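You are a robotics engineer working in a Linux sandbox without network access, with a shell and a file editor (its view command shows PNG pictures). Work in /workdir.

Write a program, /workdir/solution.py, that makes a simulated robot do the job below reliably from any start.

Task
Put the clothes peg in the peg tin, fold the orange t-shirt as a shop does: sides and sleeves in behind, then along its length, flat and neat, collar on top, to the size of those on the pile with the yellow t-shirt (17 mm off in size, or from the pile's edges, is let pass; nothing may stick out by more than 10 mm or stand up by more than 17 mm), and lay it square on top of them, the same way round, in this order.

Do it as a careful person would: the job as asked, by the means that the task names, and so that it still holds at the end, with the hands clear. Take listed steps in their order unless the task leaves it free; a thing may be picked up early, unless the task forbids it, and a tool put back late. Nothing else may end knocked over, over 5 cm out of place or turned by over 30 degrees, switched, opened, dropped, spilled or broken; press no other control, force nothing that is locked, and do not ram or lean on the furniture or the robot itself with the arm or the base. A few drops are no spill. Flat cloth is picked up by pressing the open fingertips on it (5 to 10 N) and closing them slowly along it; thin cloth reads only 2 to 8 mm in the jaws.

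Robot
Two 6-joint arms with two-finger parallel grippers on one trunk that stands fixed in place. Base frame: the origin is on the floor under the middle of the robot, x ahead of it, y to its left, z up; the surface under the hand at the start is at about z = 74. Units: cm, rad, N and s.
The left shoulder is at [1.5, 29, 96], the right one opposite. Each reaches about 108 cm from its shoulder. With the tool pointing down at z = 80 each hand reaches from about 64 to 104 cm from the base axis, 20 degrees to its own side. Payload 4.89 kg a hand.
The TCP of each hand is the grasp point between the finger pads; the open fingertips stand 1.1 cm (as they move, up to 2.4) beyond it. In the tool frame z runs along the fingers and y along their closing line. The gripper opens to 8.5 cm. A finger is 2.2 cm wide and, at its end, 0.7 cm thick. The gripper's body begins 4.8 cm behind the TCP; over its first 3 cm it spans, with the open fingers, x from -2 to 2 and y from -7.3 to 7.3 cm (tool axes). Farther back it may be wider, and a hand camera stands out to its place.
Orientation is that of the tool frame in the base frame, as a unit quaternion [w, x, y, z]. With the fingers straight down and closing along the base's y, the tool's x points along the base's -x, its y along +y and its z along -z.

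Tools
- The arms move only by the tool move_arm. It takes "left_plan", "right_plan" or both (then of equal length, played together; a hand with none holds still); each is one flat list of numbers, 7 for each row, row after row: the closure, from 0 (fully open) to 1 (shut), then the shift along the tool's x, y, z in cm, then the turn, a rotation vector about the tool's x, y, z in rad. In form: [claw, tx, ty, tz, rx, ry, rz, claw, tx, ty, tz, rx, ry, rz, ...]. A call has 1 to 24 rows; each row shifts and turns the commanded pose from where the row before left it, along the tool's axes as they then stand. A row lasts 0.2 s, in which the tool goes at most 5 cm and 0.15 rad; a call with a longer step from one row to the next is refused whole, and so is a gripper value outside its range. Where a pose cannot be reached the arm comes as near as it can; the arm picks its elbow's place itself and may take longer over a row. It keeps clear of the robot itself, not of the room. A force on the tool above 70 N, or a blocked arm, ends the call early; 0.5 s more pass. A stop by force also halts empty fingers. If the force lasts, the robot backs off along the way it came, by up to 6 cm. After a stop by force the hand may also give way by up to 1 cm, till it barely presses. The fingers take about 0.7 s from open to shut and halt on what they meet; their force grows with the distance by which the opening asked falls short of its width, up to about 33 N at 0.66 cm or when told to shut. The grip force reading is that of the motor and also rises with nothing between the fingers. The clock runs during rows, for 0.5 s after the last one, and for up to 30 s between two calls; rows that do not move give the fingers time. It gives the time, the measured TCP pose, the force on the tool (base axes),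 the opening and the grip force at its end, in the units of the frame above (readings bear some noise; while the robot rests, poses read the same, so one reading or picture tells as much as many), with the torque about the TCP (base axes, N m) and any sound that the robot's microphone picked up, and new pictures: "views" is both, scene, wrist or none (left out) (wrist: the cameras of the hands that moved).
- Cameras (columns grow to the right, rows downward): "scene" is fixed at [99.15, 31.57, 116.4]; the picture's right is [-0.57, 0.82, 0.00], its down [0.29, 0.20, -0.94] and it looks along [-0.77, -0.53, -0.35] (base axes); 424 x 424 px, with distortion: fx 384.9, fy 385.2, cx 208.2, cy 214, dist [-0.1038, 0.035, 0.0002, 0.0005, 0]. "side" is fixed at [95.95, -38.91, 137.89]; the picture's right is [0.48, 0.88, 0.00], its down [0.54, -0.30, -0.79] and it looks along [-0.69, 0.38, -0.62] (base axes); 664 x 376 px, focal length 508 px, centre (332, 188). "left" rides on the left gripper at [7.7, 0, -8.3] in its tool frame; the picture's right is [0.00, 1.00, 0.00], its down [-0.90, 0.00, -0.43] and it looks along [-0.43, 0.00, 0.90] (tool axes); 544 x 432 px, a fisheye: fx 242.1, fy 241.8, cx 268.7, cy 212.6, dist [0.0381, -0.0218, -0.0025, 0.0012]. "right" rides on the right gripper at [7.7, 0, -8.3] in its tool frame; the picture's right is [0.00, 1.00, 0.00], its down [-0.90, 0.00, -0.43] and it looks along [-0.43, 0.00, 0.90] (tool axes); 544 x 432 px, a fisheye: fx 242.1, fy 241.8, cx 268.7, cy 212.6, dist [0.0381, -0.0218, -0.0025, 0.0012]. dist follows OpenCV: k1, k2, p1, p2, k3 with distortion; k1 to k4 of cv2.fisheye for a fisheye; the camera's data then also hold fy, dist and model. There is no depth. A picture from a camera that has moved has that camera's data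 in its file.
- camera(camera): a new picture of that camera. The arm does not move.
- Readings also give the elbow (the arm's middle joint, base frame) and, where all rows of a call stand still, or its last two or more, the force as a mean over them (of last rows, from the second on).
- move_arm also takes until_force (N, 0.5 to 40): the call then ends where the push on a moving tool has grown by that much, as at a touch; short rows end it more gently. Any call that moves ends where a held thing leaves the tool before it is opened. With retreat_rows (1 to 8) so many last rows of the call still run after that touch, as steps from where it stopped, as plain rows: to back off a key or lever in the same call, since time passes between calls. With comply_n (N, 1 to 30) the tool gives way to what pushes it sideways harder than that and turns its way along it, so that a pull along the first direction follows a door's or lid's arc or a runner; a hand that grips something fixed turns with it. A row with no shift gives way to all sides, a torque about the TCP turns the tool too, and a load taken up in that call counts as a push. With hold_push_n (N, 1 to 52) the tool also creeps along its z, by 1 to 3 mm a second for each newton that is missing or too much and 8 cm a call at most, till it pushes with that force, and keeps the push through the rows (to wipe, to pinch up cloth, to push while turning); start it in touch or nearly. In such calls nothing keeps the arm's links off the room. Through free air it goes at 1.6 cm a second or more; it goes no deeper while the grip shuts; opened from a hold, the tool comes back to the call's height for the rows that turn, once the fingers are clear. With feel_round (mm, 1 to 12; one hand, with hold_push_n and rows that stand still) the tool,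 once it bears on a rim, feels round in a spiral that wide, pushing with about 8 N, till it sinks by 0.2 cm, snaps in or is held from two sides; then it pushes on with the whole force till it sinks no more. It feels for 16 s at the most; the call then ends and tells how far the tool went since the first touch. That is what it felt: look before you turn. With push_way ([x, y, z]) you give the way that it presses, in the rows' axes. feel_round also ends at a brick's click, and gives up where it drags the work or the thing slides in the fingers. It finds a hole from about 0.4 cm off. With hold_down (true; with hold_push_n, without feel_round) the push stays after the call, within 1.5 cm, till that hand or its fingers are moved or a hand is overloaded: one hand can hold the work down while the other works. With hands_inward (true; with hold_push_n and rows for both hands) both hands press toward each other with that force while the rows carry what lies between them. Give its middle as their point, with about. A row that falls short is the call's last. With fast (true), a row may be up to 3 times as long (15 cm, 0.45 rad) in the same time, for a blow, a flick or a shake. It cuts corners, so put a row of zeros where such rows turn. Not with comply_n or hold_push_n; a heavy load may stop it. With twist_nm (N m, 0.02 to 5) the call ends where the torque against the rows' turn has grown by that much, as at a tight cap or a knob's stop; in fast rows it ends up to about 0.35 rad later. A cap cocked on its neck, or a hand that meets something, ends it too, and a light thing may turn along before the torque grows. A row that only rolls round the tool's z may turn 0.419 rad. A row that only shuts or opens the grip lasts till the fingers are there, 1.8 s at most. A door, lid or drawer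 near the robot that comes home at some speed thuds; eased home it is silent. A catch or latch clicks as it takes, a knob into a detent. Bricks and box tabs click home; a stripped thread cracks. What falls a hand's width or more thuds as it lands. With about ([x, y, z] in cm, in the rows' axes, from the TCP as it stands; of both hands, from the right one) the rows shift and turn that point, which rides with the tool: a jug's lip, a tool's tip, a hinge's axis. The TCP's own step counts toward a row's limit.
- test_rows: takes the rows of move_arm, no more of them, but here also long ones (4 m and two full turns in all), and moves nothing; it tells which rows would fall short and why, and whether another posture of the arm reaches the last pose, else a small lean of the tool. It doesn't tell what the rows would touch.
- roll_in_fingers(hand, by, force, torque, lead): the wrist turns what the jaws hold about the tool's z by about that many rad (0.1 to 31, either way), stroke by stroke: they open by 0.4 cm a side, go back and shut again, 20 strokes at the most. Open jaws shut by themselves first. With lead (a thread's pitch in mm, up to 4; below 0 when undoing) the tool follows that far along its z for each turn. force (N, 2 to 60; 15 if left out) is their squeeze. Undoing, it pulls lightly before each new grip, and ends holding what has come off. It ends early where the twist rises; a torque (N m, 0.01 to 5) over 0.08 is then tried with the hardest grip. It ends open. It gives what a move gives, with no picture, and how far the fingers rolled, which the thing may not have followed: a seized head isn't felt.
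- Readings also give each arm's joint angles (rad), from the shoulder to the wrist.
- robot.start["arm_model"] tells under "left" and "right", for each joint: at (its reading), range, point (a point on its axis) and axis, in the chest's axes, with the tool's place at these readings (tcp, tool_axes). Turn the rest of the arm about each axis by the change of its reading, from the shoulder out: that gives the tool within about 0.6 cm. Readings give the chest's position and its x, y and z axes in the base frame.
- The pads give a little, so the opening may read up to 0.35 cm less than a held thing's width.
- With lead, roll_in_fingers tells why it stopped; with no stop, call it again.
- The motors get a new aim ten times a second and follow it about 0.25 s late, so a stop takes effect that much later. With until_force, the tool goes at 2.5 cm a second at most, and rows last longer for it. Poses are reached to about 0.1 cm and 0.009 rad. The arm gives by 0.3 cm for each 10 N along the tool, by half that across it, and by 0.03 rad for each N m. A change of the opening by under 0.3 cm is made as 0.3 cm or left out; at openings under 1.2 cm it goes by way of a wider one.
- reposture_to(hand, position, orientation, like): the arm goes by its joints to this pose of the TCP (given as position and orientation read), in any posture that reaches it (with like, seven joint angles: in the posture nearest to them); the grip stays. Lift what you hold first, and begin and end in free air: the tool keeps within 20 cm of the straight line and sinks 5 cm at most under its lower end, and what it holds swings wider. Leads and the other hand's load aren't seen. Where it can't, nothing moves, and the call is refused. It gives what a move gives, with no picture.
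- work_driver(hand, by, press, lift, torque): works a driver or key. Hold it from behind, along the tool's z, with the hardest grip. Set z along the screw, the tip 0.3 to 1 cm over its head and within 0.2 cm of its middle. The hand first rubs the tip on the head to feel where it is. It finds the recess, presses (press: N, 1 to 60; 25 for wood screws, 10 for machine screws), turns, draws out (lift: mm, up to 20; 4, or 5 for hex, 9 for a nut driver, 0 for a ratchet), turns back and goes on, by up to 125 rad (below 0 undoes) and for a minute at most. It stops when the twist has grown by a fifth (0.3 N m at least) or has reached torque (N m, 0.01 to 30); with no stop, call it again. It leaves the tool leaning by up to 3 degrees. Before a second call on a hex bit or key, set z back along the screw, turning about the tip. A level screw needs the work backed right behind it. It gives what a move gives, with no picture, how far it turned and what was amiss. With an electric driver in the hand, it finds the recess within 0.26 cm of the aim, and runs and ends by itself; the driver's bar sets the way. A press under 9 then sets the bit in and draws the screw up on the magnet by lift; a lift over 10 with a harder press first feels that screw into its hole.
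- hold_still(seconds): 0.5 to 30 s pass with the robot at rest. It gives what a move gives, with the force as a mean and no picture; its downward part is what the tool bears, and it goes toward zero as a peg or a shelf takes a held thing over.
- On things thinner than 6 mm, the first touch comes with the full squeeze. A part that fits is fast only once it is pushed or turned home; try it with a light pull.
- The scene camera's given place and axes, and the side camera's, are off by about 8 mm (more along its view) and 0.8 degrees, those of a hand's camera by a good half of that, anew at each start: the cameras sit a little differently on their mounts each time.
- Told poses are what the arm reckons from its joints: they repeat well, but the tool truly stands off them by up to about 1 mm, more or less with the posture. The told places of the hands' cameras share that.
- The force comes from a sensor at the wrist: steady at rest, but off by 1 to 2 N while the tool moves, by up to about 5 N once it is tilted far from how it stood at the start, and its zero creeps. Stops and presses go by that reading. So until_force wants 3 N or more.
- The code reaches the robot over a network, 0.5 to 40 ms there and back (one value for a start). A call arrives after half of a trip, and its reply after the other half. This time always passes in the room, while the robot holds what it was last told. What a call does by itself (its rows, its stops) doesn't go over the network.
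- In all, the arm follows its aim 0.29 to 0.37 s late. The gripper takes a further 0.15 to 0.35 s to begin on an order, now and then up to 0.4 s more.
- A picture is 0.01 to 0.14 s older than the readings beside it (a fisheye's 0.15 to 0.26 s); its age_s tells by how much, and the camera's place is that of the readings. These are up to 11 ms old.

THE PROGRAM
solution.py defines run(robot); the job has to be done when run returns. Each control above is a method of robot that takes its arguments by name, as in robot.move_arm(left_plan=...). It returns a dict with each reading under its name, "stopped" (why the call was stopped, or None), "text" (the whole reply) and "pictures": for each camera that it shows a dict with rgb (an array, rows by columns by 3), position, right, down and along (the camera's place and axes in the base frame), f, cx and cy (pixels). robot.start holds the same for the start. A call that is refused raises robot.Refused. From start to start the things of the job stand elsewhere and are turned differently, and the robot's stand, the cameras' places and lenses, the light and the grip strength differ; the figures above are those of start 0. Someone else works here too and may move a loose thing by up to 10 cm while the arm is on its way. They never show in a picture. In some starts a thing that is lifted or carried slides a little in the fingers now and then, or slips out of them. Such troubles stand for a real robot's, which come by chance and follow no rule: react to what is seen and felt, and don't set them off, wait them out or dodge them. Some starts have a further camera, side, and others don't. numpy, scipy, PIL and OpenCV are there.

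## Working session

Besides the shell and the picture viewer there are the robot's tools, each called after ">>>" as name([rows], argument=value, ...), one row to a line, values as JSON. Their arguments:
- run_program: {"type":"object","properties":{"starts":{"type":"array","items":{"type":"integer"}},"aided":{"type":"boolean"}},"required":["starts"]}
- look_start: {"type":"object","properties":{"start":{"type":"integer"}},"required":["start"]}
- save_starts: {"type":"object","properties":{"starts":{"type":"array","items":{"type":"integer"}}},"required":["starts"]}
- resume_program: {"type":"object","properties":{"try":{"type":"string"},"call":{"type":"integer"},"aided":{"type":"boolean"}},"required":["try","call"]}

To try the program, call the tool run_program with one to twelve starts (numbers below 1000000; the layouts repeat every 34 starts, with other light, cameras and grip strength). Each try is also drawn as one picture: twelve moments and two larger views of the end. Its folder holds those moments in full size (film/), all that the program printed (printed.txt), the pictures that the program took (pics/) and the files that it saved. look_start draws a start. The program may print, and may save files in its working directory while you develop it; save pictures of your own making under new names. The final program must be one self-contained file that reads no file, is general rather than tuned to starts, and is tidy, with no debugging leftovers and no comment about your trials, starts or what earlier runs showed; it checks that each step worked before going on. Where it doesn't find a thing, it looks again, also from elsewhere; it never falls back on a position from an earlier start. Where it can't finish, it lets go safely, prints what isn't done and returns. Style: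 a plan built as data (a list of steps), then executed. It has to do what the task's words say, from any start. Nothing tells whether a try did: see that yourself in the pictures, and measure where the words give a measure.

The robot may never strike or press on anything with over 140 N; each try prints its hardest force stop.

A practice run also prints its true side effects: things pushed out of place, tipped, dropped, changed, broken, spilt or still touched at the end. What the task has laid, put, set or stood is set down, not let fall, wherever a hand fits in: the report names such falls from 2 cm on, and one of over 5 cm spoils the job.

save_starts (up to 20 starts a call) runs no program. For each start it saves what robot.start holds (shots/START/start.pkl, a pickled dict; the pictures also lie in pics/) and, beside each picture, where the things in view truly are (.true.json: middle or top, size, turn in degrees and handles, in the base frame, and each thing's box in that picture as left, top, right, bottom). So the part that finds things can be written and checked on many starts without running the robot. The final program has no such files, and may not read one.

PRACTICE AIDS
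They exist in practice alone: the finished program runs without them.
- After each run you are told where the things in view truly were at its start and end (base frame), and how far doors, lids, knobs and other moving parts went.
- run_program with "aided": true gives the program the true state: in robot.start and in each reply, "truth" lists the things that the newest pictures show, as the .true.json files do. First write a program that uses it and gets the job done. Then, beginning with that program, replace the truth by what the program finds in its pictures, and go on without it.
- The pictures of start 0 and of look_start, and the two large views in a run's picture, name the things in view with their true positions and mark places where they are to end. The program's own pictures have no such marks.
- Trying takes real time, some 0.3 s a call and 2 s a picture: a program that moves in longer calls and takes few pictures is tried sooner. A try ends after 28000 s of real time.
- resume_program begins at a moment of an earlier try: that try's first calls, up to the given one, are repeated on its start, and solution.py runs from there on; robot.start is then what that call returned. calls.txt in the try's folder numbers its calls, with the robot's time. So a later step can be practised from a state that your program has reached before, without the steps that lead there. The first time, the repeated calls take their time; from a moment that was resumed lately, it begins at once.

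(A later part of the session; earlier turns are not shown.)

View /workdir/dev/m.jpg

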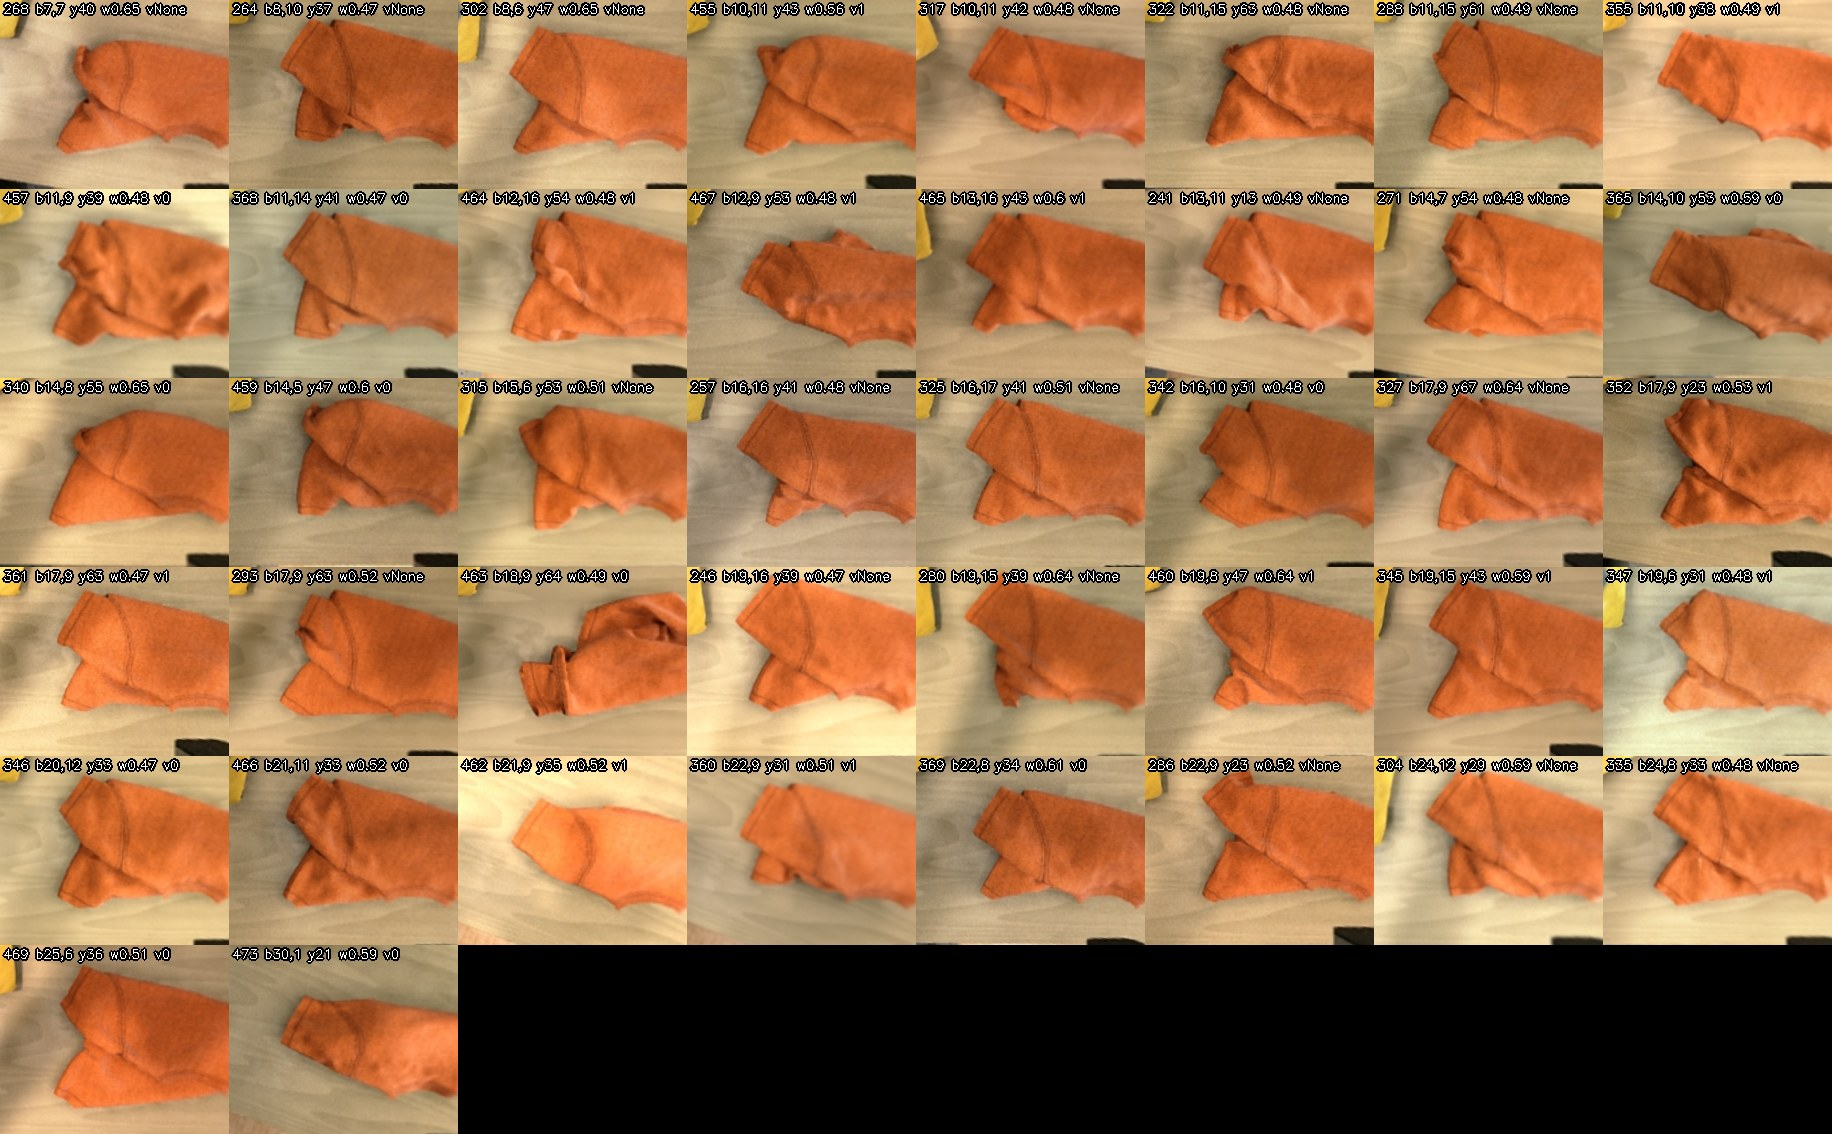

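```bash
cd /workdir; ls; ls src dev; wc -l src/*.py; cat dev/mk.sh
```

```text
__pycache__
dev
pics
runs
shots
solution.py
src
start0
dev:
big.py
big2.py
coll.py
core.py
crop.py
devlib.py
dry.py
e1.py
e2.py
e3.py
e4.py
e5.py
e6.py
e7.py
e8.py
e9.py
ends.py
endv.py
fake.py
fin.py
fm.py
free.py
geo.py
hemq.py
hm.py
lay.py
lays.py
lg.sh
lib0.py
link.sh
m.jpg
m0.jpg
m1.jpg
m12.jpg
m18.jpg
m2.jpg
m2.py
m24.jpg
m3.py
m30.jpg
m6.jpg
mk.sh
mo.py
mont.py
mounts.py
pileq.py
place.py
place2.py
place3.py
place4.py
place5.py
prim.py
prof.py
pv.py
seq.py
seq2.py
spr.py
src_old1
src_old2
src_old3
st.py
strip.py
sub.py
summ.py
t.py
t_cal.py
tail.py
tops.py
trail.py
x0.py
x1.py
x10.py
x11.py
x12.py
x13.py
x14.py
x15.py
x16.py
x17.py
x18.py
x2.py
x3.py
x4.py
x5.py
x6.py
x7.py
x8.py
x9.py

src:
a_arms.py
b_pictures.py
c_finding.py
d_handling.py
e_table.py
f_steps.py
  272 src/a_arms.py
  193 src/b_pictures.py
  200 src/c_finding.py
  132 src/d_handling.py
  145 src/e_table.py
  510 src/f_steps.py
 1452 total
cd /workdir; cat src/*.py dev/tail.py "$@" > solution.py; python3 -m py_compile solution.py
```

```bash
cd /workdir; cat src/a_arms.py src/b_pictures.py
```

```text
"""Puts the clothes peg in its tin, folds the orange t-shirt as a shop does and lays it on the pile.

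Lengths are in cm and in the base frame; angles are in degrees unless said otherwise.
"""
import itertools
import re
from collections import namedtuple
from functools import partial

import cv2
import numpy as np
from scipy import ndimage, optimize
from scipy.spatial.transform import Rotation

TABLE = 74.0
UP = np.array([0.0, 0.0, 1.0])


class Trouble(Exception):
    """A step did not work out."""


class Missed(Trouble):
    """A step did not get hold of the cloth, which lies as it did."""


# ---------------------------------------------------------------- geometry

def norm(v):
    return np.linalg.norm(v, axis=-1)


def unit(v):
    return np.asarray(v, float) / (norm(v)[..., None] + 1e-12)


def heading(degrees):
    return np.array([np.cos(np.radians(degrees)), np.sin(np.radians(degrees))])


def bearing(v):
    return np.degrees(np.arctan2(v[1], v[0]))


def across(v):
    """The level vector turned a quarter to the left."""
    return np.array([-v[1], v[0]])


def wrap(degrees):
    return (degrees + 180.0) % 360.0 - 180.0


def at(xy, z):
    return np.array([xy[0], xy[1], z], float)


def turned(rotvec):
    return Rotation.from_rotvec(rotvec).as_matrix()


def spaced(corners, step):
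    """Points along a line through the corners, about a step apart."""
    corners = np.asarray(corners, float)
    return np.vstack([np.linspace(a, b, max(1, round(norm(b - a) / step)), endpoint=False)
                      for a, b in zip(corners, corners[1:])] + [corners[-1:]])


def mirrored(half):
    """The whole of an outline from its left half."""
    half = np.asarray(half, float)
    return np.vstack([half, half[::-1] * (1, -1)])


class Frame:
    """A place and a direction on the table; its coordinates run ahead and to the left."""

    def __init__(self, origin, angle):
        self.origin, self.angle = np.asarray(origin, float), wrap(angle)
        self.ahead = heading(angle)
        self.left = across(self.ahead)

    def world(self, local):
        return self.origin + np.asarray(local, float) @ [self.ahead, self.left]

    def local(self, xy):
        return (np.asarray(xy, float) - self.origin) @ np.transpose([self.ahead, self.left])

    def moved(self, ahead, left=0.0, turn=0.0):
        return Frame(self.world((ahead, left)), self.angle + turn)


# ---------------------------------------------------------------- the arms

HANDS = ("left", "right")
SIDE = {"left": 1, "right": -1}
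OTHER = {"left": "right", "right": "left"}
SHOULDER = {"left": np.array([6.0, 42.0, 96.0]), "right": np.array([6.0, -42.0, 96.0])}
UPPER_ARM, FOREARM, WRIST_OFFSET, WRIST_LINK, HAND_LENGTH = 42.5, 39.2, 13.4, 10.0, 24.2
FINGER_TIP = 2.4                          # how far the nearly shut fingertips stand beyond the TCP
CAMERA = np.array([7.7, 0.0, -10.7])      # from the fingertips, in the tool's axes
FULL_OPENING = 8.5
HELD = 0.1                                # the least opening that tells of something in the jaws
ROW_SHIFT, ROW_TURN, ROWS_PER_CALL = 4.8, 0.145, 24
BALL_RADII = np.array([1.8, 1.5, 3.0, 4.0, 4.0, 4.0, *[4.2] * 9, 6.0, *[7.5] * 6])

# Spare reach, wrist roll, the wrist's distance from the nearer shoulder's axis, and balls that cover camera, hand and arm.
Posture = namedtuple("Posture", "spare roll room balls")


def pointing_down(yaw):
    """Tool axes with the fingers down; at yaw 0 they close along y and the camera is on the robot's side."""
    return turned(np.radians(yaw) * UP) @ np.diag([-1.0, 1.0, -1.0])


def leaned(axes, degrees, toward):
    """The tool's axes with the fingers swung toward a level direction."""
    return turned(np.multiply.outer(np.radians(degrees), (toward[1], -toward[0], 0.0))) @ axes


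def yaw_of(axes):
    """The yaw that the tool has once it is stood upright."""
    slant = norm(axes[:2, 2])
    upright = leaned(axes, -np.degrees(np.arctan2(slant, -axes[2, 2])), unit(axes[:2, 2]))
    return bearing(-upright[:2, 0])


def outward_of(hand, xy):
    return unit(xy[:2] - SHOULDER[hand][:2])


def posture(hand, tip, axes):
    """How the arm stands at a pose, or at each of an array of poses."""
    def between(a, b, shares):
        return [a + share * (b - a) for share in shares]

    wrist = tip - (HAND_LENGTH + FINGER_TIP) * axes[..., 2]
    spoke = wrist - SHOULDER[hand]
    pan = np.arctan2(spoke[..., 1], spoke[..., 0]) + SIDE[hand] * np.arcsin(np.minimum(1, WRIST_OFFSET / norm(spoke[..., :2])))
    out = np.stack([np.cos(pan), np.sin(pan), 0 * pan], -1)
    inward = SIDE[hand] * np.cross(out, UP)
    link = unit(SIDE[hand] * np.cross(inward, axes[..., 2]))
    inner = wrist - WRIST_LINK * link
    forearm_end = inner - WRIST_OFFSET * inward
    chord = forearm_end - SHOULDER[hand]
    foot = np.minimum((UPPER_ARM ** 2 - FOREARM ** 2) / norm(chord) + norm(chord), 2 * UPPER_ARM)[..., None] / 2
    elbow = SHOULDER[hand] + foot * unit(chord) + np.sqrt(UPPER_ARM ** 2 - foot ** 2) * SIDE[hand] * np.cross(inward, unit(chord))
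    balls = [tip + axes @ CAMERA, *between(tip, wrist, (0.11, 0.3, 0.45, 0.64, 0.83)), *between(wrist, inner, (0, 0.5, 1)),
             *between(inner, forearm_end, (0.5, 1)), *between(forearm_end, elbow, (0.2, 0.4, 0.6, 0.8, 1)),
             *between(elbow + WRIST_OFFSET * inward, SHOULDER[hand] + WRIST_OFFSET * inward, np.linspace(0, 1, 6))]
    roll = np.arctan2(-(link * axes[..., 1]).sum(-1), -(link * axes[..., 0]).sum(-1))
    room = np.min([norm((wrist - shoulder)[..., :2]) for shoulder in SHOULDER.values()], 0)
    return Posture(UPPER_ARM + FOREARM - norm(chord), np.degrees(roll), room, np.stack(balls, -2))


def gap(first, second):
    """The clear distance between two arms, given by their balls."""
    return (norm(first[..., :, None, :] - second[..., None, :, :]) - BALL_RADII[:, None] - BALL_RADII).min((-1, -2))


def strain(hand, xy, closing=None):
    """About how many tens of degrees the hand has to lean to work at places; to pinch it leans only across its closing line."""
    spokes = xy - SHOULDER[hand][:2]
    gain = 6.0 if closing is None else 1.0 + 3.3 * np.abs(spokes @ across(closing)) / norm(spokes)
    cramp = np.maximum(0, 42 - norm(spokes)) / 6 + np.maximum(0, 40 - norm(xy - SHOULDER[OTHER[hand]][:2])) / 4
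    return np.maximum(0, norm(spokes) - 88) / gain + cramp


def reachable(hand, tip, axes):
    """The pose with the tool leaned as little as it takes to keep the arm from stretching or cramping."""
    tried = leaned(axes, sorted(range(74, -75, -2), key=abs), outward_of(hand, tip))
    arm = posture(hand, tip, tried)
    fine = tried[(arm.spare >= 1.8) & (arm.room >= 33)]
    if not len(fine):
        raise Trouble(f"the {hand} hand does not reach {np.round(tip)}")
    return tip + UP * norm(fine[0][:2, 2]), fine[0]


class Arms:
    """Moves the fingertips of one or both hands through points of the base frame."""

    def __init__(self, robot):
        self.robot = robot
        self.reading = robot.start
        self.aim = {hand: self.measured(hand) for hand in HANDS}
        self.opening = {hand: self.width(hand) if self.width(hand) > 1.4 else 0.0 for hand in HANDS}

    def measured(self, hand):
        w, x, y, z = self.reading[hand + "_orientation"]
        axes = Rotation.from_quat([x, y, z, w]).as_matrix()
        return np.array(self.reading[hand + "_position"]) + FINGER_TIP * axes[:, 2], axes

    def tip(self, hand):
        return self.aim[hand][0]

    def axes(self, hand):
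        return self.aim[hand][1]

    def width(self, hand):
        return self.reading[hand + "_gripper_width"]

    def holds(self, hand):
        return self.opening[hand] == 0 and self.width(hand) >= HELD

    def force(self, hand):
        return np.array(self.reading.get(hand + "_mean force", self.reading[hand + "_force"]))

    def move(self, paths, step=ROW_SHIFT, rest=0, **options):
        """Plays, for each hand, a list of (tip, axes, opening); what is None or left out stays as it is."""
        states = {hand: [(*self.aim[hand], self.opening[hand])] for hand in paths}
        for points in zip(*paths.values()):
            legs = {}
            for hand, point in zip(paths, points):
                start = states[hand][-1]
                goal = [old if new is None else new for old, new in zip(start, (*point, None, None, None))]
                legs[hand] = (start, goal, Rotation.from_matrix(start[1].T @ goal[1]).as_rotvec())
            count = int(np.ceil(max(max((norm(b[0] - a[0]) + FINGER_TIP * norm(turn[:2])) / step, norm(turn) / ROW_TURN, 1)
                                    for a, b, turn in legs.values())))
            for hand, (a, b, turn) in legs.items():
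                states[hand] += [(a[0] + s * (b[0] - a[0]), a[1] @ turned(s * turn), a[2] + s * (b[2] - a[2]))
                                 for s in np.arange(1, count + 1) / count]
        self.play({hand: chain + chain[-1:] * rest for hand, chain in states.items()}, **options)

    def play(self, states, patience=3, **options):
        """Sends the states after the first as rows; where a call ends early for a harmless reason, the arms go on from there."""
        done = min(ROWS_PER_CALL, *(len(chain) - 1 for chain in states.values()))
        plans = {hand + "_plan": [float(v) for a, b in zip(chain, chain[1:done + 1]) for v in self.row(a, b)]
                 for hand, chain in states.items()}
        try:
            self.reading = self.robot.move_arm(**plans, **options)
        except self.robot.Refused as refusal:
            raise Trouble(f"a move was refused: {refusal}")
        stopped = self.reading["stopped"]
        early = re.search(r"(stopped in|out of reach).*?row (\d+)", self.reading["text"])
        if early:
            done, patience = min(done, int(early[2])), patience - 1
        for hand, chain in states.items():
            self.aim[hand], self.opening[hand] = self.measured(hand) if stopped or early else chain[done][:2], chain[done][2]
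        if stopped and "until_force" in options:
            return
        nothing_lost = all(self.opening[hand] > 0 or self.holds(hand) for hand in states)
        if stopped and not ("left the tool" in stopped and nothing_lost):
            raise Trouble(f"a move ended early: {stopped}")
        if patience < 0 or any(norm(self.tip(hand) - chain[done][0]) > 5 for hand, chain in states.items()):
            raise Trouble("the arms do not get where they should")
        later = {hand: chain[done + 1:] for hand, chain in states.items()}
        if any(later.values()):
            self.move(later, patience=patience, **options)

    @staticmethod
    def row(a, b):
        shift = (b[0] - FINGER_TIP * b[1][:, 2]) - (a[0] - FINGER_TIP * a[1][:, 2])
        closure = np.clip(1 - b[2] / FULL_OPENING, 0, 1)
        return [closure, *(a[1].T @ shift), *Rotation.from_matrix(a[1].T @ b[1]).as_rotvec()]

    def travel(self, goals, **options):
        """Takes hands through free air to (tip, axes, opening), rolling the way that their wrists allow."""
        paths = {}
        for hand, (tip, axes, *opening) in goals.items():
            here, there = self.aim[hand], (tip, axes)
            roll = posture(hand, *there).roll - posture(hand, *here).roll
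            turn = wrap(yaw_of(axes) - yaw_of(here[1]))
            turn += 360 * round((roll - turn) / 360)
            middle = (here[0] + tip) / 2
            middle[2] = max(middle[2], min(max(here[0][2], tip[2]), TABLE + 17))
            slant = (here[1][:2, 2] + axes[:2, 2]) / 2
            halfway = leaned(pointing_down(yaw_of(here[1]) + turn / 2), np.degrees(np.arcsin(norm(slant))), unit(slant))
            paths[hand] = [(*reachable(hand, middle, halfway), *opening), there]
        self.move(paths, **options)

    def picture(self, hand):
        return self.robot.camera(camera=hand)["pictures"][hand]


# ---------------------------------------------------------------- pictures

class Grid:
    """A square patch of the table as an image: rows run along x, columns along y."""

    def __init__(self, centre, radius, per_cm):
        self.origin = np.asarray(centre, float)[:2] - radius
        self.per_cm = per_cm
        self.size = int(2 * radius * per_cm) + 1
        self.places = self.xy(np.moveaxis(np.indices((self.size, self.size)), 0, -1))

    def xy(self, cells):
        return self.origin + np.asarray(cells, float) / self.per_cm

    def sample(self, image, xy, outside=0.0):
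        cells = (np.reshape(xy, (-1, 2)) - self.origin).T * self.per_cm
        return ndimage.map_coordinates(image, cells, output=float, order=1, cval=outside).reshape(np.shape(xy)[:-1])

    def morphed(self, mask, operation, cm):
        side = 2 * int(round(cm * self.per_cm)) + 1
        return cv2.morphologyEx(mask.astype(np.uint8), operation, cv2.getStructuringElement(cv2.MORPH_ELLIPSE, (side, side))) > 0

    def opened(self, mask, cm):
        return self.morphed(mask, cv2.MORPH_OPEN, cm)

    def grown(self, mask, cm):
        return self.morphed(mask, cv2.MORPH_DILATE, cm)

    def usual(self, image, cm):
        """The median of what lies within so many cm."""
        coarse = ndimage.median_filter(image[::self.per_cm, ::self.per_cm], 2 * int(cm) + 1)
        return cv2.resize(coarse, image.shape)

    def depth(self, mask):
        """The distance to the mask's outline, above zero inside it."""
        return (ndimage.distance_transform_edt(mask) - ndimage.distance_transform_edt(~mask) + 0.5 - mask) / self.per_cm

    def area(self, mask):
        return mask.sum() / self.per_cm ** 2

    def blobs(self, mask, least):
        """The connected parts of at least so many square cm, with their holes filled."""
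        labels, _ = ndimage.label(mask)
        sizes = np.bincount(labels.ravel())[1:]
        return [ndimage.binary_fill_holes(labels == i + 1) for i in np.flatnonzero(sizes >= least * self.per_cm ** 2)]

    def outline(self, mask):
        """The mask's outline, anticlockwise."""
        contours, _ = cv2.findContours(mask.astype(np.uint8), cv2.RETR_EXTERNAL, cv2.CHAIN_APPROX_NONE)
        return self.xy(max(contours, key=len)[:, 0, ::-1])


class View:
    """A picture of a hand camera, with the error of its mount (shift and turn, in its own axes) taken out."""

    def __init__(self, picture, mount, opening=FULL_OPENING):
        self.picture, self.opening = picture, opening
        told = np.array([picture["right"], picture["down"], picture["along"]], float).T
        self.position = np.array(picture["position"]) + told @ mount[:3]
        self.axes = told @ turned(mount[3:])

    def plan(self, grid, z):
        """The picture as seen from straight above on the level z, and where neither lens rim nor gripper hides it."""
        p, k = self.picture, self.picture["dist"]
        x, y, depth = np.moveaxis((np.insert(grid.places, 2, z, 2) - self.position) @ self.axes, -1, 0)
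        radius = np.hypot(x, y) + 1e-9
        angle = np.minimum(np.arctan2(radius, depth), 1.5)
        scale = angle * np.polyval([k[3], k[2], k[1], k[0], 1.0], angle ** 2) / radius
        right, down = np.float32(p["f"] * x * scale), np.float32(p["fy"] * y * scale)
        image = cv2.remap(p["rgb"], right + np.float32(p["cx"]), down + np.float32(p["cy"]), cv2.INTER_LINEAR)
        aside = np.abs(right)
        fingers = (down > 26) & (aside > 8.6 * self.opening if self.opening > 2 else (aside < 65) | (down > 45 + 0.55 * aside))
        return image, (np.hypot(right, down) < 262) & (down > 2 - p["cy"]) & (down < 135) & ~fingers

    def onto(self, points, z):
        """Where the rays through points meet the level z."""
        rays = points - self.position
        return self.position[:2] + rays[..., :2] * (z - self.position[2]) / rays[..., 2:]


def grain_matches(grid, first, second):
    """Spots of the table's grain in two plans: where each shows them, and how sharply in each direction."""
    (a, a_valid), (b, b_valid) = first, second
    half, search = int(3.5 * grid.per_cm), int(2.2 * grid.per_cm)
    rim = half + search
    usable = ndimage.minimum_filter(a_valid & b_valid, 2 * half + 1)
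    for r, c in itertools.product(range(rim, grid.size - rim, half), repeat=2):
        if not usable[r, c]:
            continue
        score = cv2.matchTemplate(b[r - rim:r + rim + 1, c - rim:c + rim + 1],
                                  a[r - half:r + half + 1, c - half:c + half + 1], cv2.TM_CCOEFF_NORMED)
        i, j = np.unravel_index(score.argmax(), score.shape)
        if score[i, j] < 0.55 or min(i, j) == 0 or max(i, j) == 2 * search:
            continue
        s = score[i - 1:i + 2, j - 1:j + 2].astype(float)
        twist = (s[0, 2] + s[2, 0] - s[0, 0] - s[2, 2]) / 4
        bend = np.array([[2 * s[1, 1] - s[0, 1] - s[2, 1], twist], [twist, 2 * s[1, 1] - s[1, 0] - s[1, 2]]])
        if np.linalg.eigvalsh(bend)[0] > 0.002:
            fine = np.linalg.solve(bend, [s[2, 1] - s[0, 1], s[1, 2] - s[1, 0]]) / 2
            yield grid.xy((r, c)), grid.xy(fine + (r + i - search, c + j - search)), np.linalg.cholesky(bend).T


def calibrated_mounts(pictures, centre):
    """The errors of both hand cameras' mounts that make their (hand, picture) of the table agree."""
    grid = Grid(centre, 38, 4)
    views, plans = [View(picture, np.zeros(6)) for _, picture in pictures], []
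    for view in views:
        image, valid = view.plan(grid, TABLE)
        grey = np.log(image.astype(np.float32).mean(2) + 8)
        detail = cv2.GaussianBlur(grey, (0, 0), 0.8) - cv2.GaussianBlur(grey, (0, 0), 4)
        steep = norm(grid.places - view.position[:2]) < 1.1 * (view.position[2] - TABLE)
        plans.append((np.clip(detail, -0.05, 0.05), valid & steep))
    pairs = []
    for pair in itertools.combinations(range(len(views)), 2):
        found = [np.array(part) for part in zip(*grain_matches(grid, plans[pair[0]], plans[pair[1]]))]
        if found:
            rays = [(np.insert(xy, 2, TABLE, 1) - views[k].position) @ views[k].axes for k, xy in zip(pair, found)]
            pairs.append((pair, rays, found[2]))

    def misfit(values):
        mounts = dict(zip(HANDS, values.reshape(2, 6)))
        trial = [View(picture, mounts[hand]) for hand, picture in pictures]
        parts = [0.02 * values / np.tile([0.5, 0.5, 0.5, 0.01, 0.01, 0.01], 2)]
        for pair, rays, weight in pairs:
            a, b = (trial[k].onto(trial[k].position + ray @ trial[k].axes.T, TABLE) for k, ray in zip(pair, rays))
            parts.append(np.einsum("nij,nj->ni", weight, a - b).ravel())
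        return np.concatenate(parts)

    values = np.zeros(12)
    for scale in (0.2, 0.06, 0.02):
        values = optimize.least_squares(misfit, values, loss="cauchy", f_scale=scale, x_scale="jac", max_nfev=25).x
    return dict(zip(HANDS, values.reshape(2, 6)))


def tints(image):
    """Redness, yellowness and brightness, on a logarithmic scale."""
    red, green, blue = np.moveaxis(np.log(cv2.GaussianBlur(image.astype(np.float32), (0, 0), 0.7) + 6), -1, 0)
    return np.stack([red - green, green - blue, green], -1)


class Colours:
    """How the colours of a view's plan differ from those of the bare table, whose front edge is given."""

    def __init__(self, view, edge, grid, z):
        wide = Grid(view.position, 32, 1)
        image, valid = view.plan(wide, TABLE)
        tint = tints(image)[valid & (edge.local(wide.places)[..., 0] > 1)]
        wood = tint[(np.abs(tint[:, :2] - (0.13, 0.33)) < (0.23, 0.33)).all(1) & (tint[:, 2] > 3.8)]
        image, self.valid = view.plan(grid, z)
        reference = np.median(wood, 0) if len(wood) > 50 else (0.15, 0.3, 5.0)
        self.red, self.yellow, self.light = np.moveaxis(tints(image) - reference, -1, 0)
        self.orange = np.minimum(self.red - 0.5 * self.yellow, self.red + 0.05)
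        self.on_table = edge.local(grid.places)[..., 0] > 0.3
        self.view, self.grid, self.z = view, grid, z

    def cloth(self):
        """All that is orange, even where glare pales it; its blurred rim counts from half of the strength nearby."""
        faint = self.valid & (self.orange > np.where(self.on_table, 0.065, 0.2))
        nearby = ndimage.maximum_filter(self.orange, int(1.6 * self.grid.per_cm))
        rim = self.grid.grown(self.grid.opened(~faint, 0.6), 0.5)
        return self.grid.opened(faint & ~(rim & (self.orange < 0.45 * nearby)), 0.2)

    def yellow_cloth(self):
        return self.valid & (self.yellow > 0.38) & (self.orange < -0.1)

    def green(self):
        return self.valid & (self.red < -0.33) & (self.yellow > -0.45) & (self.yellow > 0.6 * self.red)

    def white_or_blue(self):
        return self.valid & (self.red < 0.08) & (self.yellow < -0.08)

    def bare(self):
        return (self.red > -0.22) & (self.yellow < 0.42) & (self.light > -1.35) & (self.orange < 0.17)

    def plain(self):
        """What has the table's colour and does not stand out from its surroundings."""
        layers = ((self.red, 0.1), (self.yellow, 0.13), (self.light, 0.45))
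        return np.all([np.abs(layer - self.grid.usual(layer, 5)) < most for layer, most in layers], 0) & self.bare()


def height_map(views, grid, levels):
    """For each place, the level at which two views of the cloth's weave agree best."""
    def blurred(image, cm):
        return cv2.GaussianBlur(image, (0, 0), cm * grid.per_cm)

    def weave(view, z):
        grey = np.log(view.plan(grid, z)[0].astype(np.float32).mean(2) + 8)
        detail = blurred(grey, 0.08) - blurred(grey, 0.5)
        return detail / np.sqrt(blurred(detail ** 2, 0.5) + 1e-5)

    return levels[np.argmax([blurred(weave(views[0], z) * weave(views[1], z), 0.9) for z in levels], 0)]
```

```bash
cd /workdir; cat src/c_finding.py
```

```text
# ---------------------------------------------------------------- finding things

# The flat shirt: ahead from the middle of its neck toward the hem, and to the left.
SHIRT_LENGTH, BODY_HALF = 42.6, 16.0
NECK_POINT, SHOULDER_POINT, CUFF_TOP, CUFF_BOTTOM, ARMPIT = np.array(
    [(-1.6, 5.5), (2.7, 13.5), (8.5, 23.0), (16.3, 20.0), (15.8, 15.7)])
SHIRT_OUTLINE = mirrored([(0, 0), NECK_POINT, SHOULDER_POINT, CUFF_TOP, CUFF_BOTTOM, ARMPIT, (SHIRT_LENGTH, BODY_HALF)])
# A folded shirt: ahead from its middle toward the collar, and to the left, in halves of its length and width.
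FOLDED_OUTLINE = mirrored([(0.88, 0), (0.91, 0.35), (1.0, 0.57), (0.87, 0.68), (0.8, 1.0), (-0.9, 0.95), (-0.98, 0.85), (-1.0, 0)])

TIN_SIDE = 11.0

Pile = namedtuple("Pile", "frame length width top")


class Shape:
    """The orange shirt's silhouette on the table."""

    def __init__(self, grid, mask, face_up=False):
        self.grid, self.mask, self.face_up = grid, mask, face_up
        self.depths = grid.depth(mask)
        self.outline = grid.outline(mask)
        self.centre = grid.places[mask].mean(0)
        self.area = grid.area(mask)

    def depth(self, xy):
        return self.grid.sample(self.depths, xy, -10.0)

    def edge(self, start, direction):
        """The last of the cloth along a ray."""
        points = start + np.arange(0, 30, 0.1)[:, None] * direction
        inside = np.flatnonzero(self.depth(points) > 0)
        if not len(inside):
            raise Trouble("the shirt does not lie where it should")
        return points[inside[-1]]

    def fitted(self, frame, model):
        """The frame, moved so that points given in it lie on the outline, and how far inside each then is."""
        def misfit(change):
            return self.depth(frame.moved(*change).world(model))

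        change = np.zeros(3)
        for scale in (2.0, 0.4):
            change = optimize.least_squares(misfit, change, loss="cauchy", f_scale=scale, x_scale=(1, 1, 3)).x
        return frame.moved(*change), misfit(change)


def find_shirt(colours, near):
    """The orange thing nearest to a place, or None."""
    grid = colours.grid
    blobs = [blob for blob in grid.blobs(colours.cloth(), 70) if np.percentile(colours.orange[blob], 80) > 0.15]
    if not blobs:
        return None
    mask = min(blobs, key=lambda blob: np.percentile(norm(grid.places[blob] - near), 20))
    return Shape(grid, mask, grid.area(grid.opened(mask & colours.white_or_blue(), 0.3)) > 4)


def find_edge(views, shirt):
    """The table's front edge: a frame on it whose ahead points into the table."""
    grid = Grid(shirt - (18, 0), 36, 4)
    steps = []
    for view in views:
        image, valid = view.plan(grid, TABLE)
        step = ndimage.gaussian_filter(tints(image) * (3, 2, 1), (1.2, 2, 0), order=(1, 0, 0))
        steps.append(np.where(ndimage.minimum_filter(valid, 7), np.minimum(norm(step), 0.06), np.nan))
    steps = np.ma.masked_invalid(steps)
    agreed = steps.sum(0).filled(0) / np.maximum(steps.count(0), 4)
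    line = spaced([(0, -30), (0, 30)], 0.5)
    frames = [Frame(shirt, angle).moved(-back) for angle in np.arange(-12, 12.1, 1) for back in np.arange(5, 50, 0.25)]
    strengths = np.percentile(grid.sample(agreed, np.array([frame.world(line) for frame in frames])), 35, axis=1)
    backs = np.array([frame.local(shirt)[0] for frame in frames])
    nearest = backs[strengths > 0.6 * strengths.max()].min()
    return frames[np.argmax(strengths * (backs < nearest + 2.5))]


def find_tin(colours):
    """A frame on the middle of the green tin, along one of its sides, or None."""
    for blob in colours.grid.blobs(colours.green(), 25):
        middle, sides, angle = cv2.minAreaRect(np.float32(colours.grid.places[blob]))
        if 8.5 < min(sides) and max(sides) < 18:
            return Frame(middle, angle)
    return None


def find_peg(plans, near):
    """A frame on the peg, ahead along it, or None: a short bar, yellower than the table, with plain table on three sides."""
    grid = plans[0].grid
    tans, others = [], []
    for colours in plans:
        shirt = grid.grown(grid.opened(colours.cloth(), 1.3), 0.5)
        other = ~(colours.on_table & colours.bare()) & ~shirt
        tan = np.clip(colours.yellow - grid.usual(colours.yellow, 4.5), 0, 0.2)
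        tans.append(np.where(colours.valid, tan * ~shirt * (np.abs(colours.orange) < 0.2) * (colours.light > -1.5), np.nan))
        others.append(np.where(colours.valid, np.where(other, 0.2, tan * ~shirt), np.nan))
    tan, other = (np.float32(np.ma.masked_invalid(layers).mean(0).filled(unseen)) for layers, unseen in ((tans, 0), (others, 0.2)))
    likely = np.exp(-(norm(grid.places - near) / 45) ** 2)
    patch = Grid((0, 0), 8, grid.per_cm)

    def mean(image, part):
        return cv2.filter2D(image, -1, np.float32(part / part.sum()))

    best, peg = 0.065, None
    for angle in range(-90, 90, 5):
        along, aside = np.moveaxis(Frame((0, 0), angle).local(patch.places), -1, 0)
        round_it = [(np.abs(along) < 4) & (np.abs(way * aside - 2.4) < 0.9) for way in (1, -1)]
        round_it += [(np.abs(way * along - 6) < 1.5) & (np.abs(aside) < 1) for way in (1, -1)]
        second = np.sort([mean(other, part) for part in round_it], 0)[2]
        score = (mean(tan, (np.abs(along) < 3.8) & (np.abs(aside) < 0.9)) - 1.5 * second) * likely
        if score.max() > best:
            best, peg = score.max(), Frame(grid.places[np.unravel_index(score.argmax(), score.shape)], angle)
    return peg


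def find_pile(plans, known=None):
    """The yellow shirt on its pile, ahead toward its collar, or None; a known pile gives its size and height."""
    sights, guess = [], None
    for colours in plans:
        grid = colours.grid
        mask = max(grid.blobs(colours.yellow_cloth(), 40), key=np.sum, default=None)
        if mask is None:
            continue
        hidden = grid.grown(~colours.valid | grid.opened(colours.cloth(), 1.8), 0.8)
        outline = grid.outline(mask)[::3]
        sights.append((colours.view, np.insert(outline[grid.sample(hidden, outline, 1) < 0.5], 2, colours.z, 1)))
        if guess is None or grid.area(mask) > guess[0]:
            guess = grid.area(mask), grid.places[mask].mean(0)
    if sum(len(points) for _, points in sights) < 40:
        return None
    model = Grid((0, 0), 20, 10)
    usual, firmness = np.array([21.8, 17.9, TABLE + 3.9] if known is None else known[1:]), np.array([3, 3, 12])
    inside = np.zeros((model.size, model.size), np.uint8)
    cv2.fillPoly(inside, [np.int32(np.round((FOLDED_OUTLINE * usual[:2] / 2 - model.origin) * model.per_cm))[:, ::-1]], 1)
    depths = model.depth(inside > 0)

    def misfit(values):
        points = np.vstack([view.onto(seen, values[5] - 0.8) for view, seen in sights])
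        local = Frame(values[:2], values[2]).local(points) * usual[:2] / values[3:5]
        return np.append(model.sample(depths, local, -8.0), (values[3:] - usual) * (firmness if known is None else 30))

    starts = [(*guess[1], angle) for angle in range(0, 360, 45)]
    if known is not None:
        starts = [(*known.frame.origin, known.frame.angle), (*guess[1], known.frame.angle)]
    fit = min((optimize.least_squares(misfit, (*start, *usual), loss="soft_l1", f_scale=0.2, x_scale=(1, 1, 5, 1, 1, 1))
               for start in starts), key=lambda fit: fit.cost)
    if np.median(np.abs(fit.fun)) > 0.4:
        return None
    return Pile(Frame(fit.x[:2], fit.x[2]), *fit.x[3:])


def has_corners(shape, hem, slack):
    return shape.depth(hem.world([(0, BODY_HALF), (0, -BODY_HALF)])).min() > -slack


def find_hem(shape):
    """A frame on the middle of the hem, ahead out of the shirt, or None: a straight end between two square corners."""
    model = spaced([(-10, BODY_HALF), (0, BODY_HALF), (0, -BODY_HALF), (-10, -BODY_HALF)], 1.0)
    corners = cv2.approxPolyDP(np.float32(shape.outline), 1.2, True)[:, 0]
    best, hem = 0.55, None
    for a, b in zip(corners, np.roll(corners, -1, 0)):
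        if norm(b - a) > 12:
            side = Frame((a + b) / 2, bearing(b - a) - 90)
            spare = abs(BODY_HALF - norm(b - a) / 2)
            for shift in (0, spare, -spare):
                frame, misfit = shape.fitted(side.moved(0, shift), model)
                close = np.exp(-(misfit / 2.0) ** 2)
                score = min(close[:8].mean(), close[-8:].mean()) * close[8:-8].mean()
                if score > best and has_corners(shape, frame, 2.0):
                    best, hem = score, frame
    return hem


def find_flat_shirt(shape):
    """The frame of the shirt if it lies open from hem to neck, else None."""
    hem = find_hem(shape)
    if hem is None:
        return None
    body = spaced([(22, BODY_HALF), (SHIRT_LENGTH, BODY_HALF), (SHIRT_LENGTH, -BODY_HALF), (22, -BODY_HALF)], 2.0)
    neck = spaced(mirrored([(0, 0), NECK_POINT, (NECK_POINT + SHOULDER_POINT) / 2])[[2, 1, 0, 4, 3]], 0.7)
    frame, misfit = shape.fitted(hem.moved(-SHIRT_LENGTH), np.vstack([body, neck]))
    has_shoulders = shape.depth(frame.world(spaced([(5, 11), (5, -11)], 2))).min() > 0
    fits = np.percentile(np.abs(misfit), 85) < 1.6
    return frame if fits and has_shoulders and has_corners(shape, frame.moved(SHIRT_LENGTH), 3.0) else None


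def straightened(shape, frame, stations):
    """The frame, moved onto the middle line of a folded shirt, whose sides are taken at stations along it."""
    for _ in range(2):
        middles = [np.mean([frame.local(shape.edge(frame.world((s, 0)), way * frame.left))[1] for way in (1, -1)])
                   for s in stations]
        slope, offset = np.polyfit(stations, middles, 1)
        frame = frame.moved(0, offset, np.degrees(np.arctan(slope)))
    return frame


def half_widths(shape, frame, stations, ways=(1, -1)):
    """How far the cloth reaches to the left (1) and to the right (-1) at stations along a frame."""
    return np.array([[way * frame.local(shape.edge(frame.world((s, 0)), way * frame.left))[1] for way in ways]
                     for s in stations])
```

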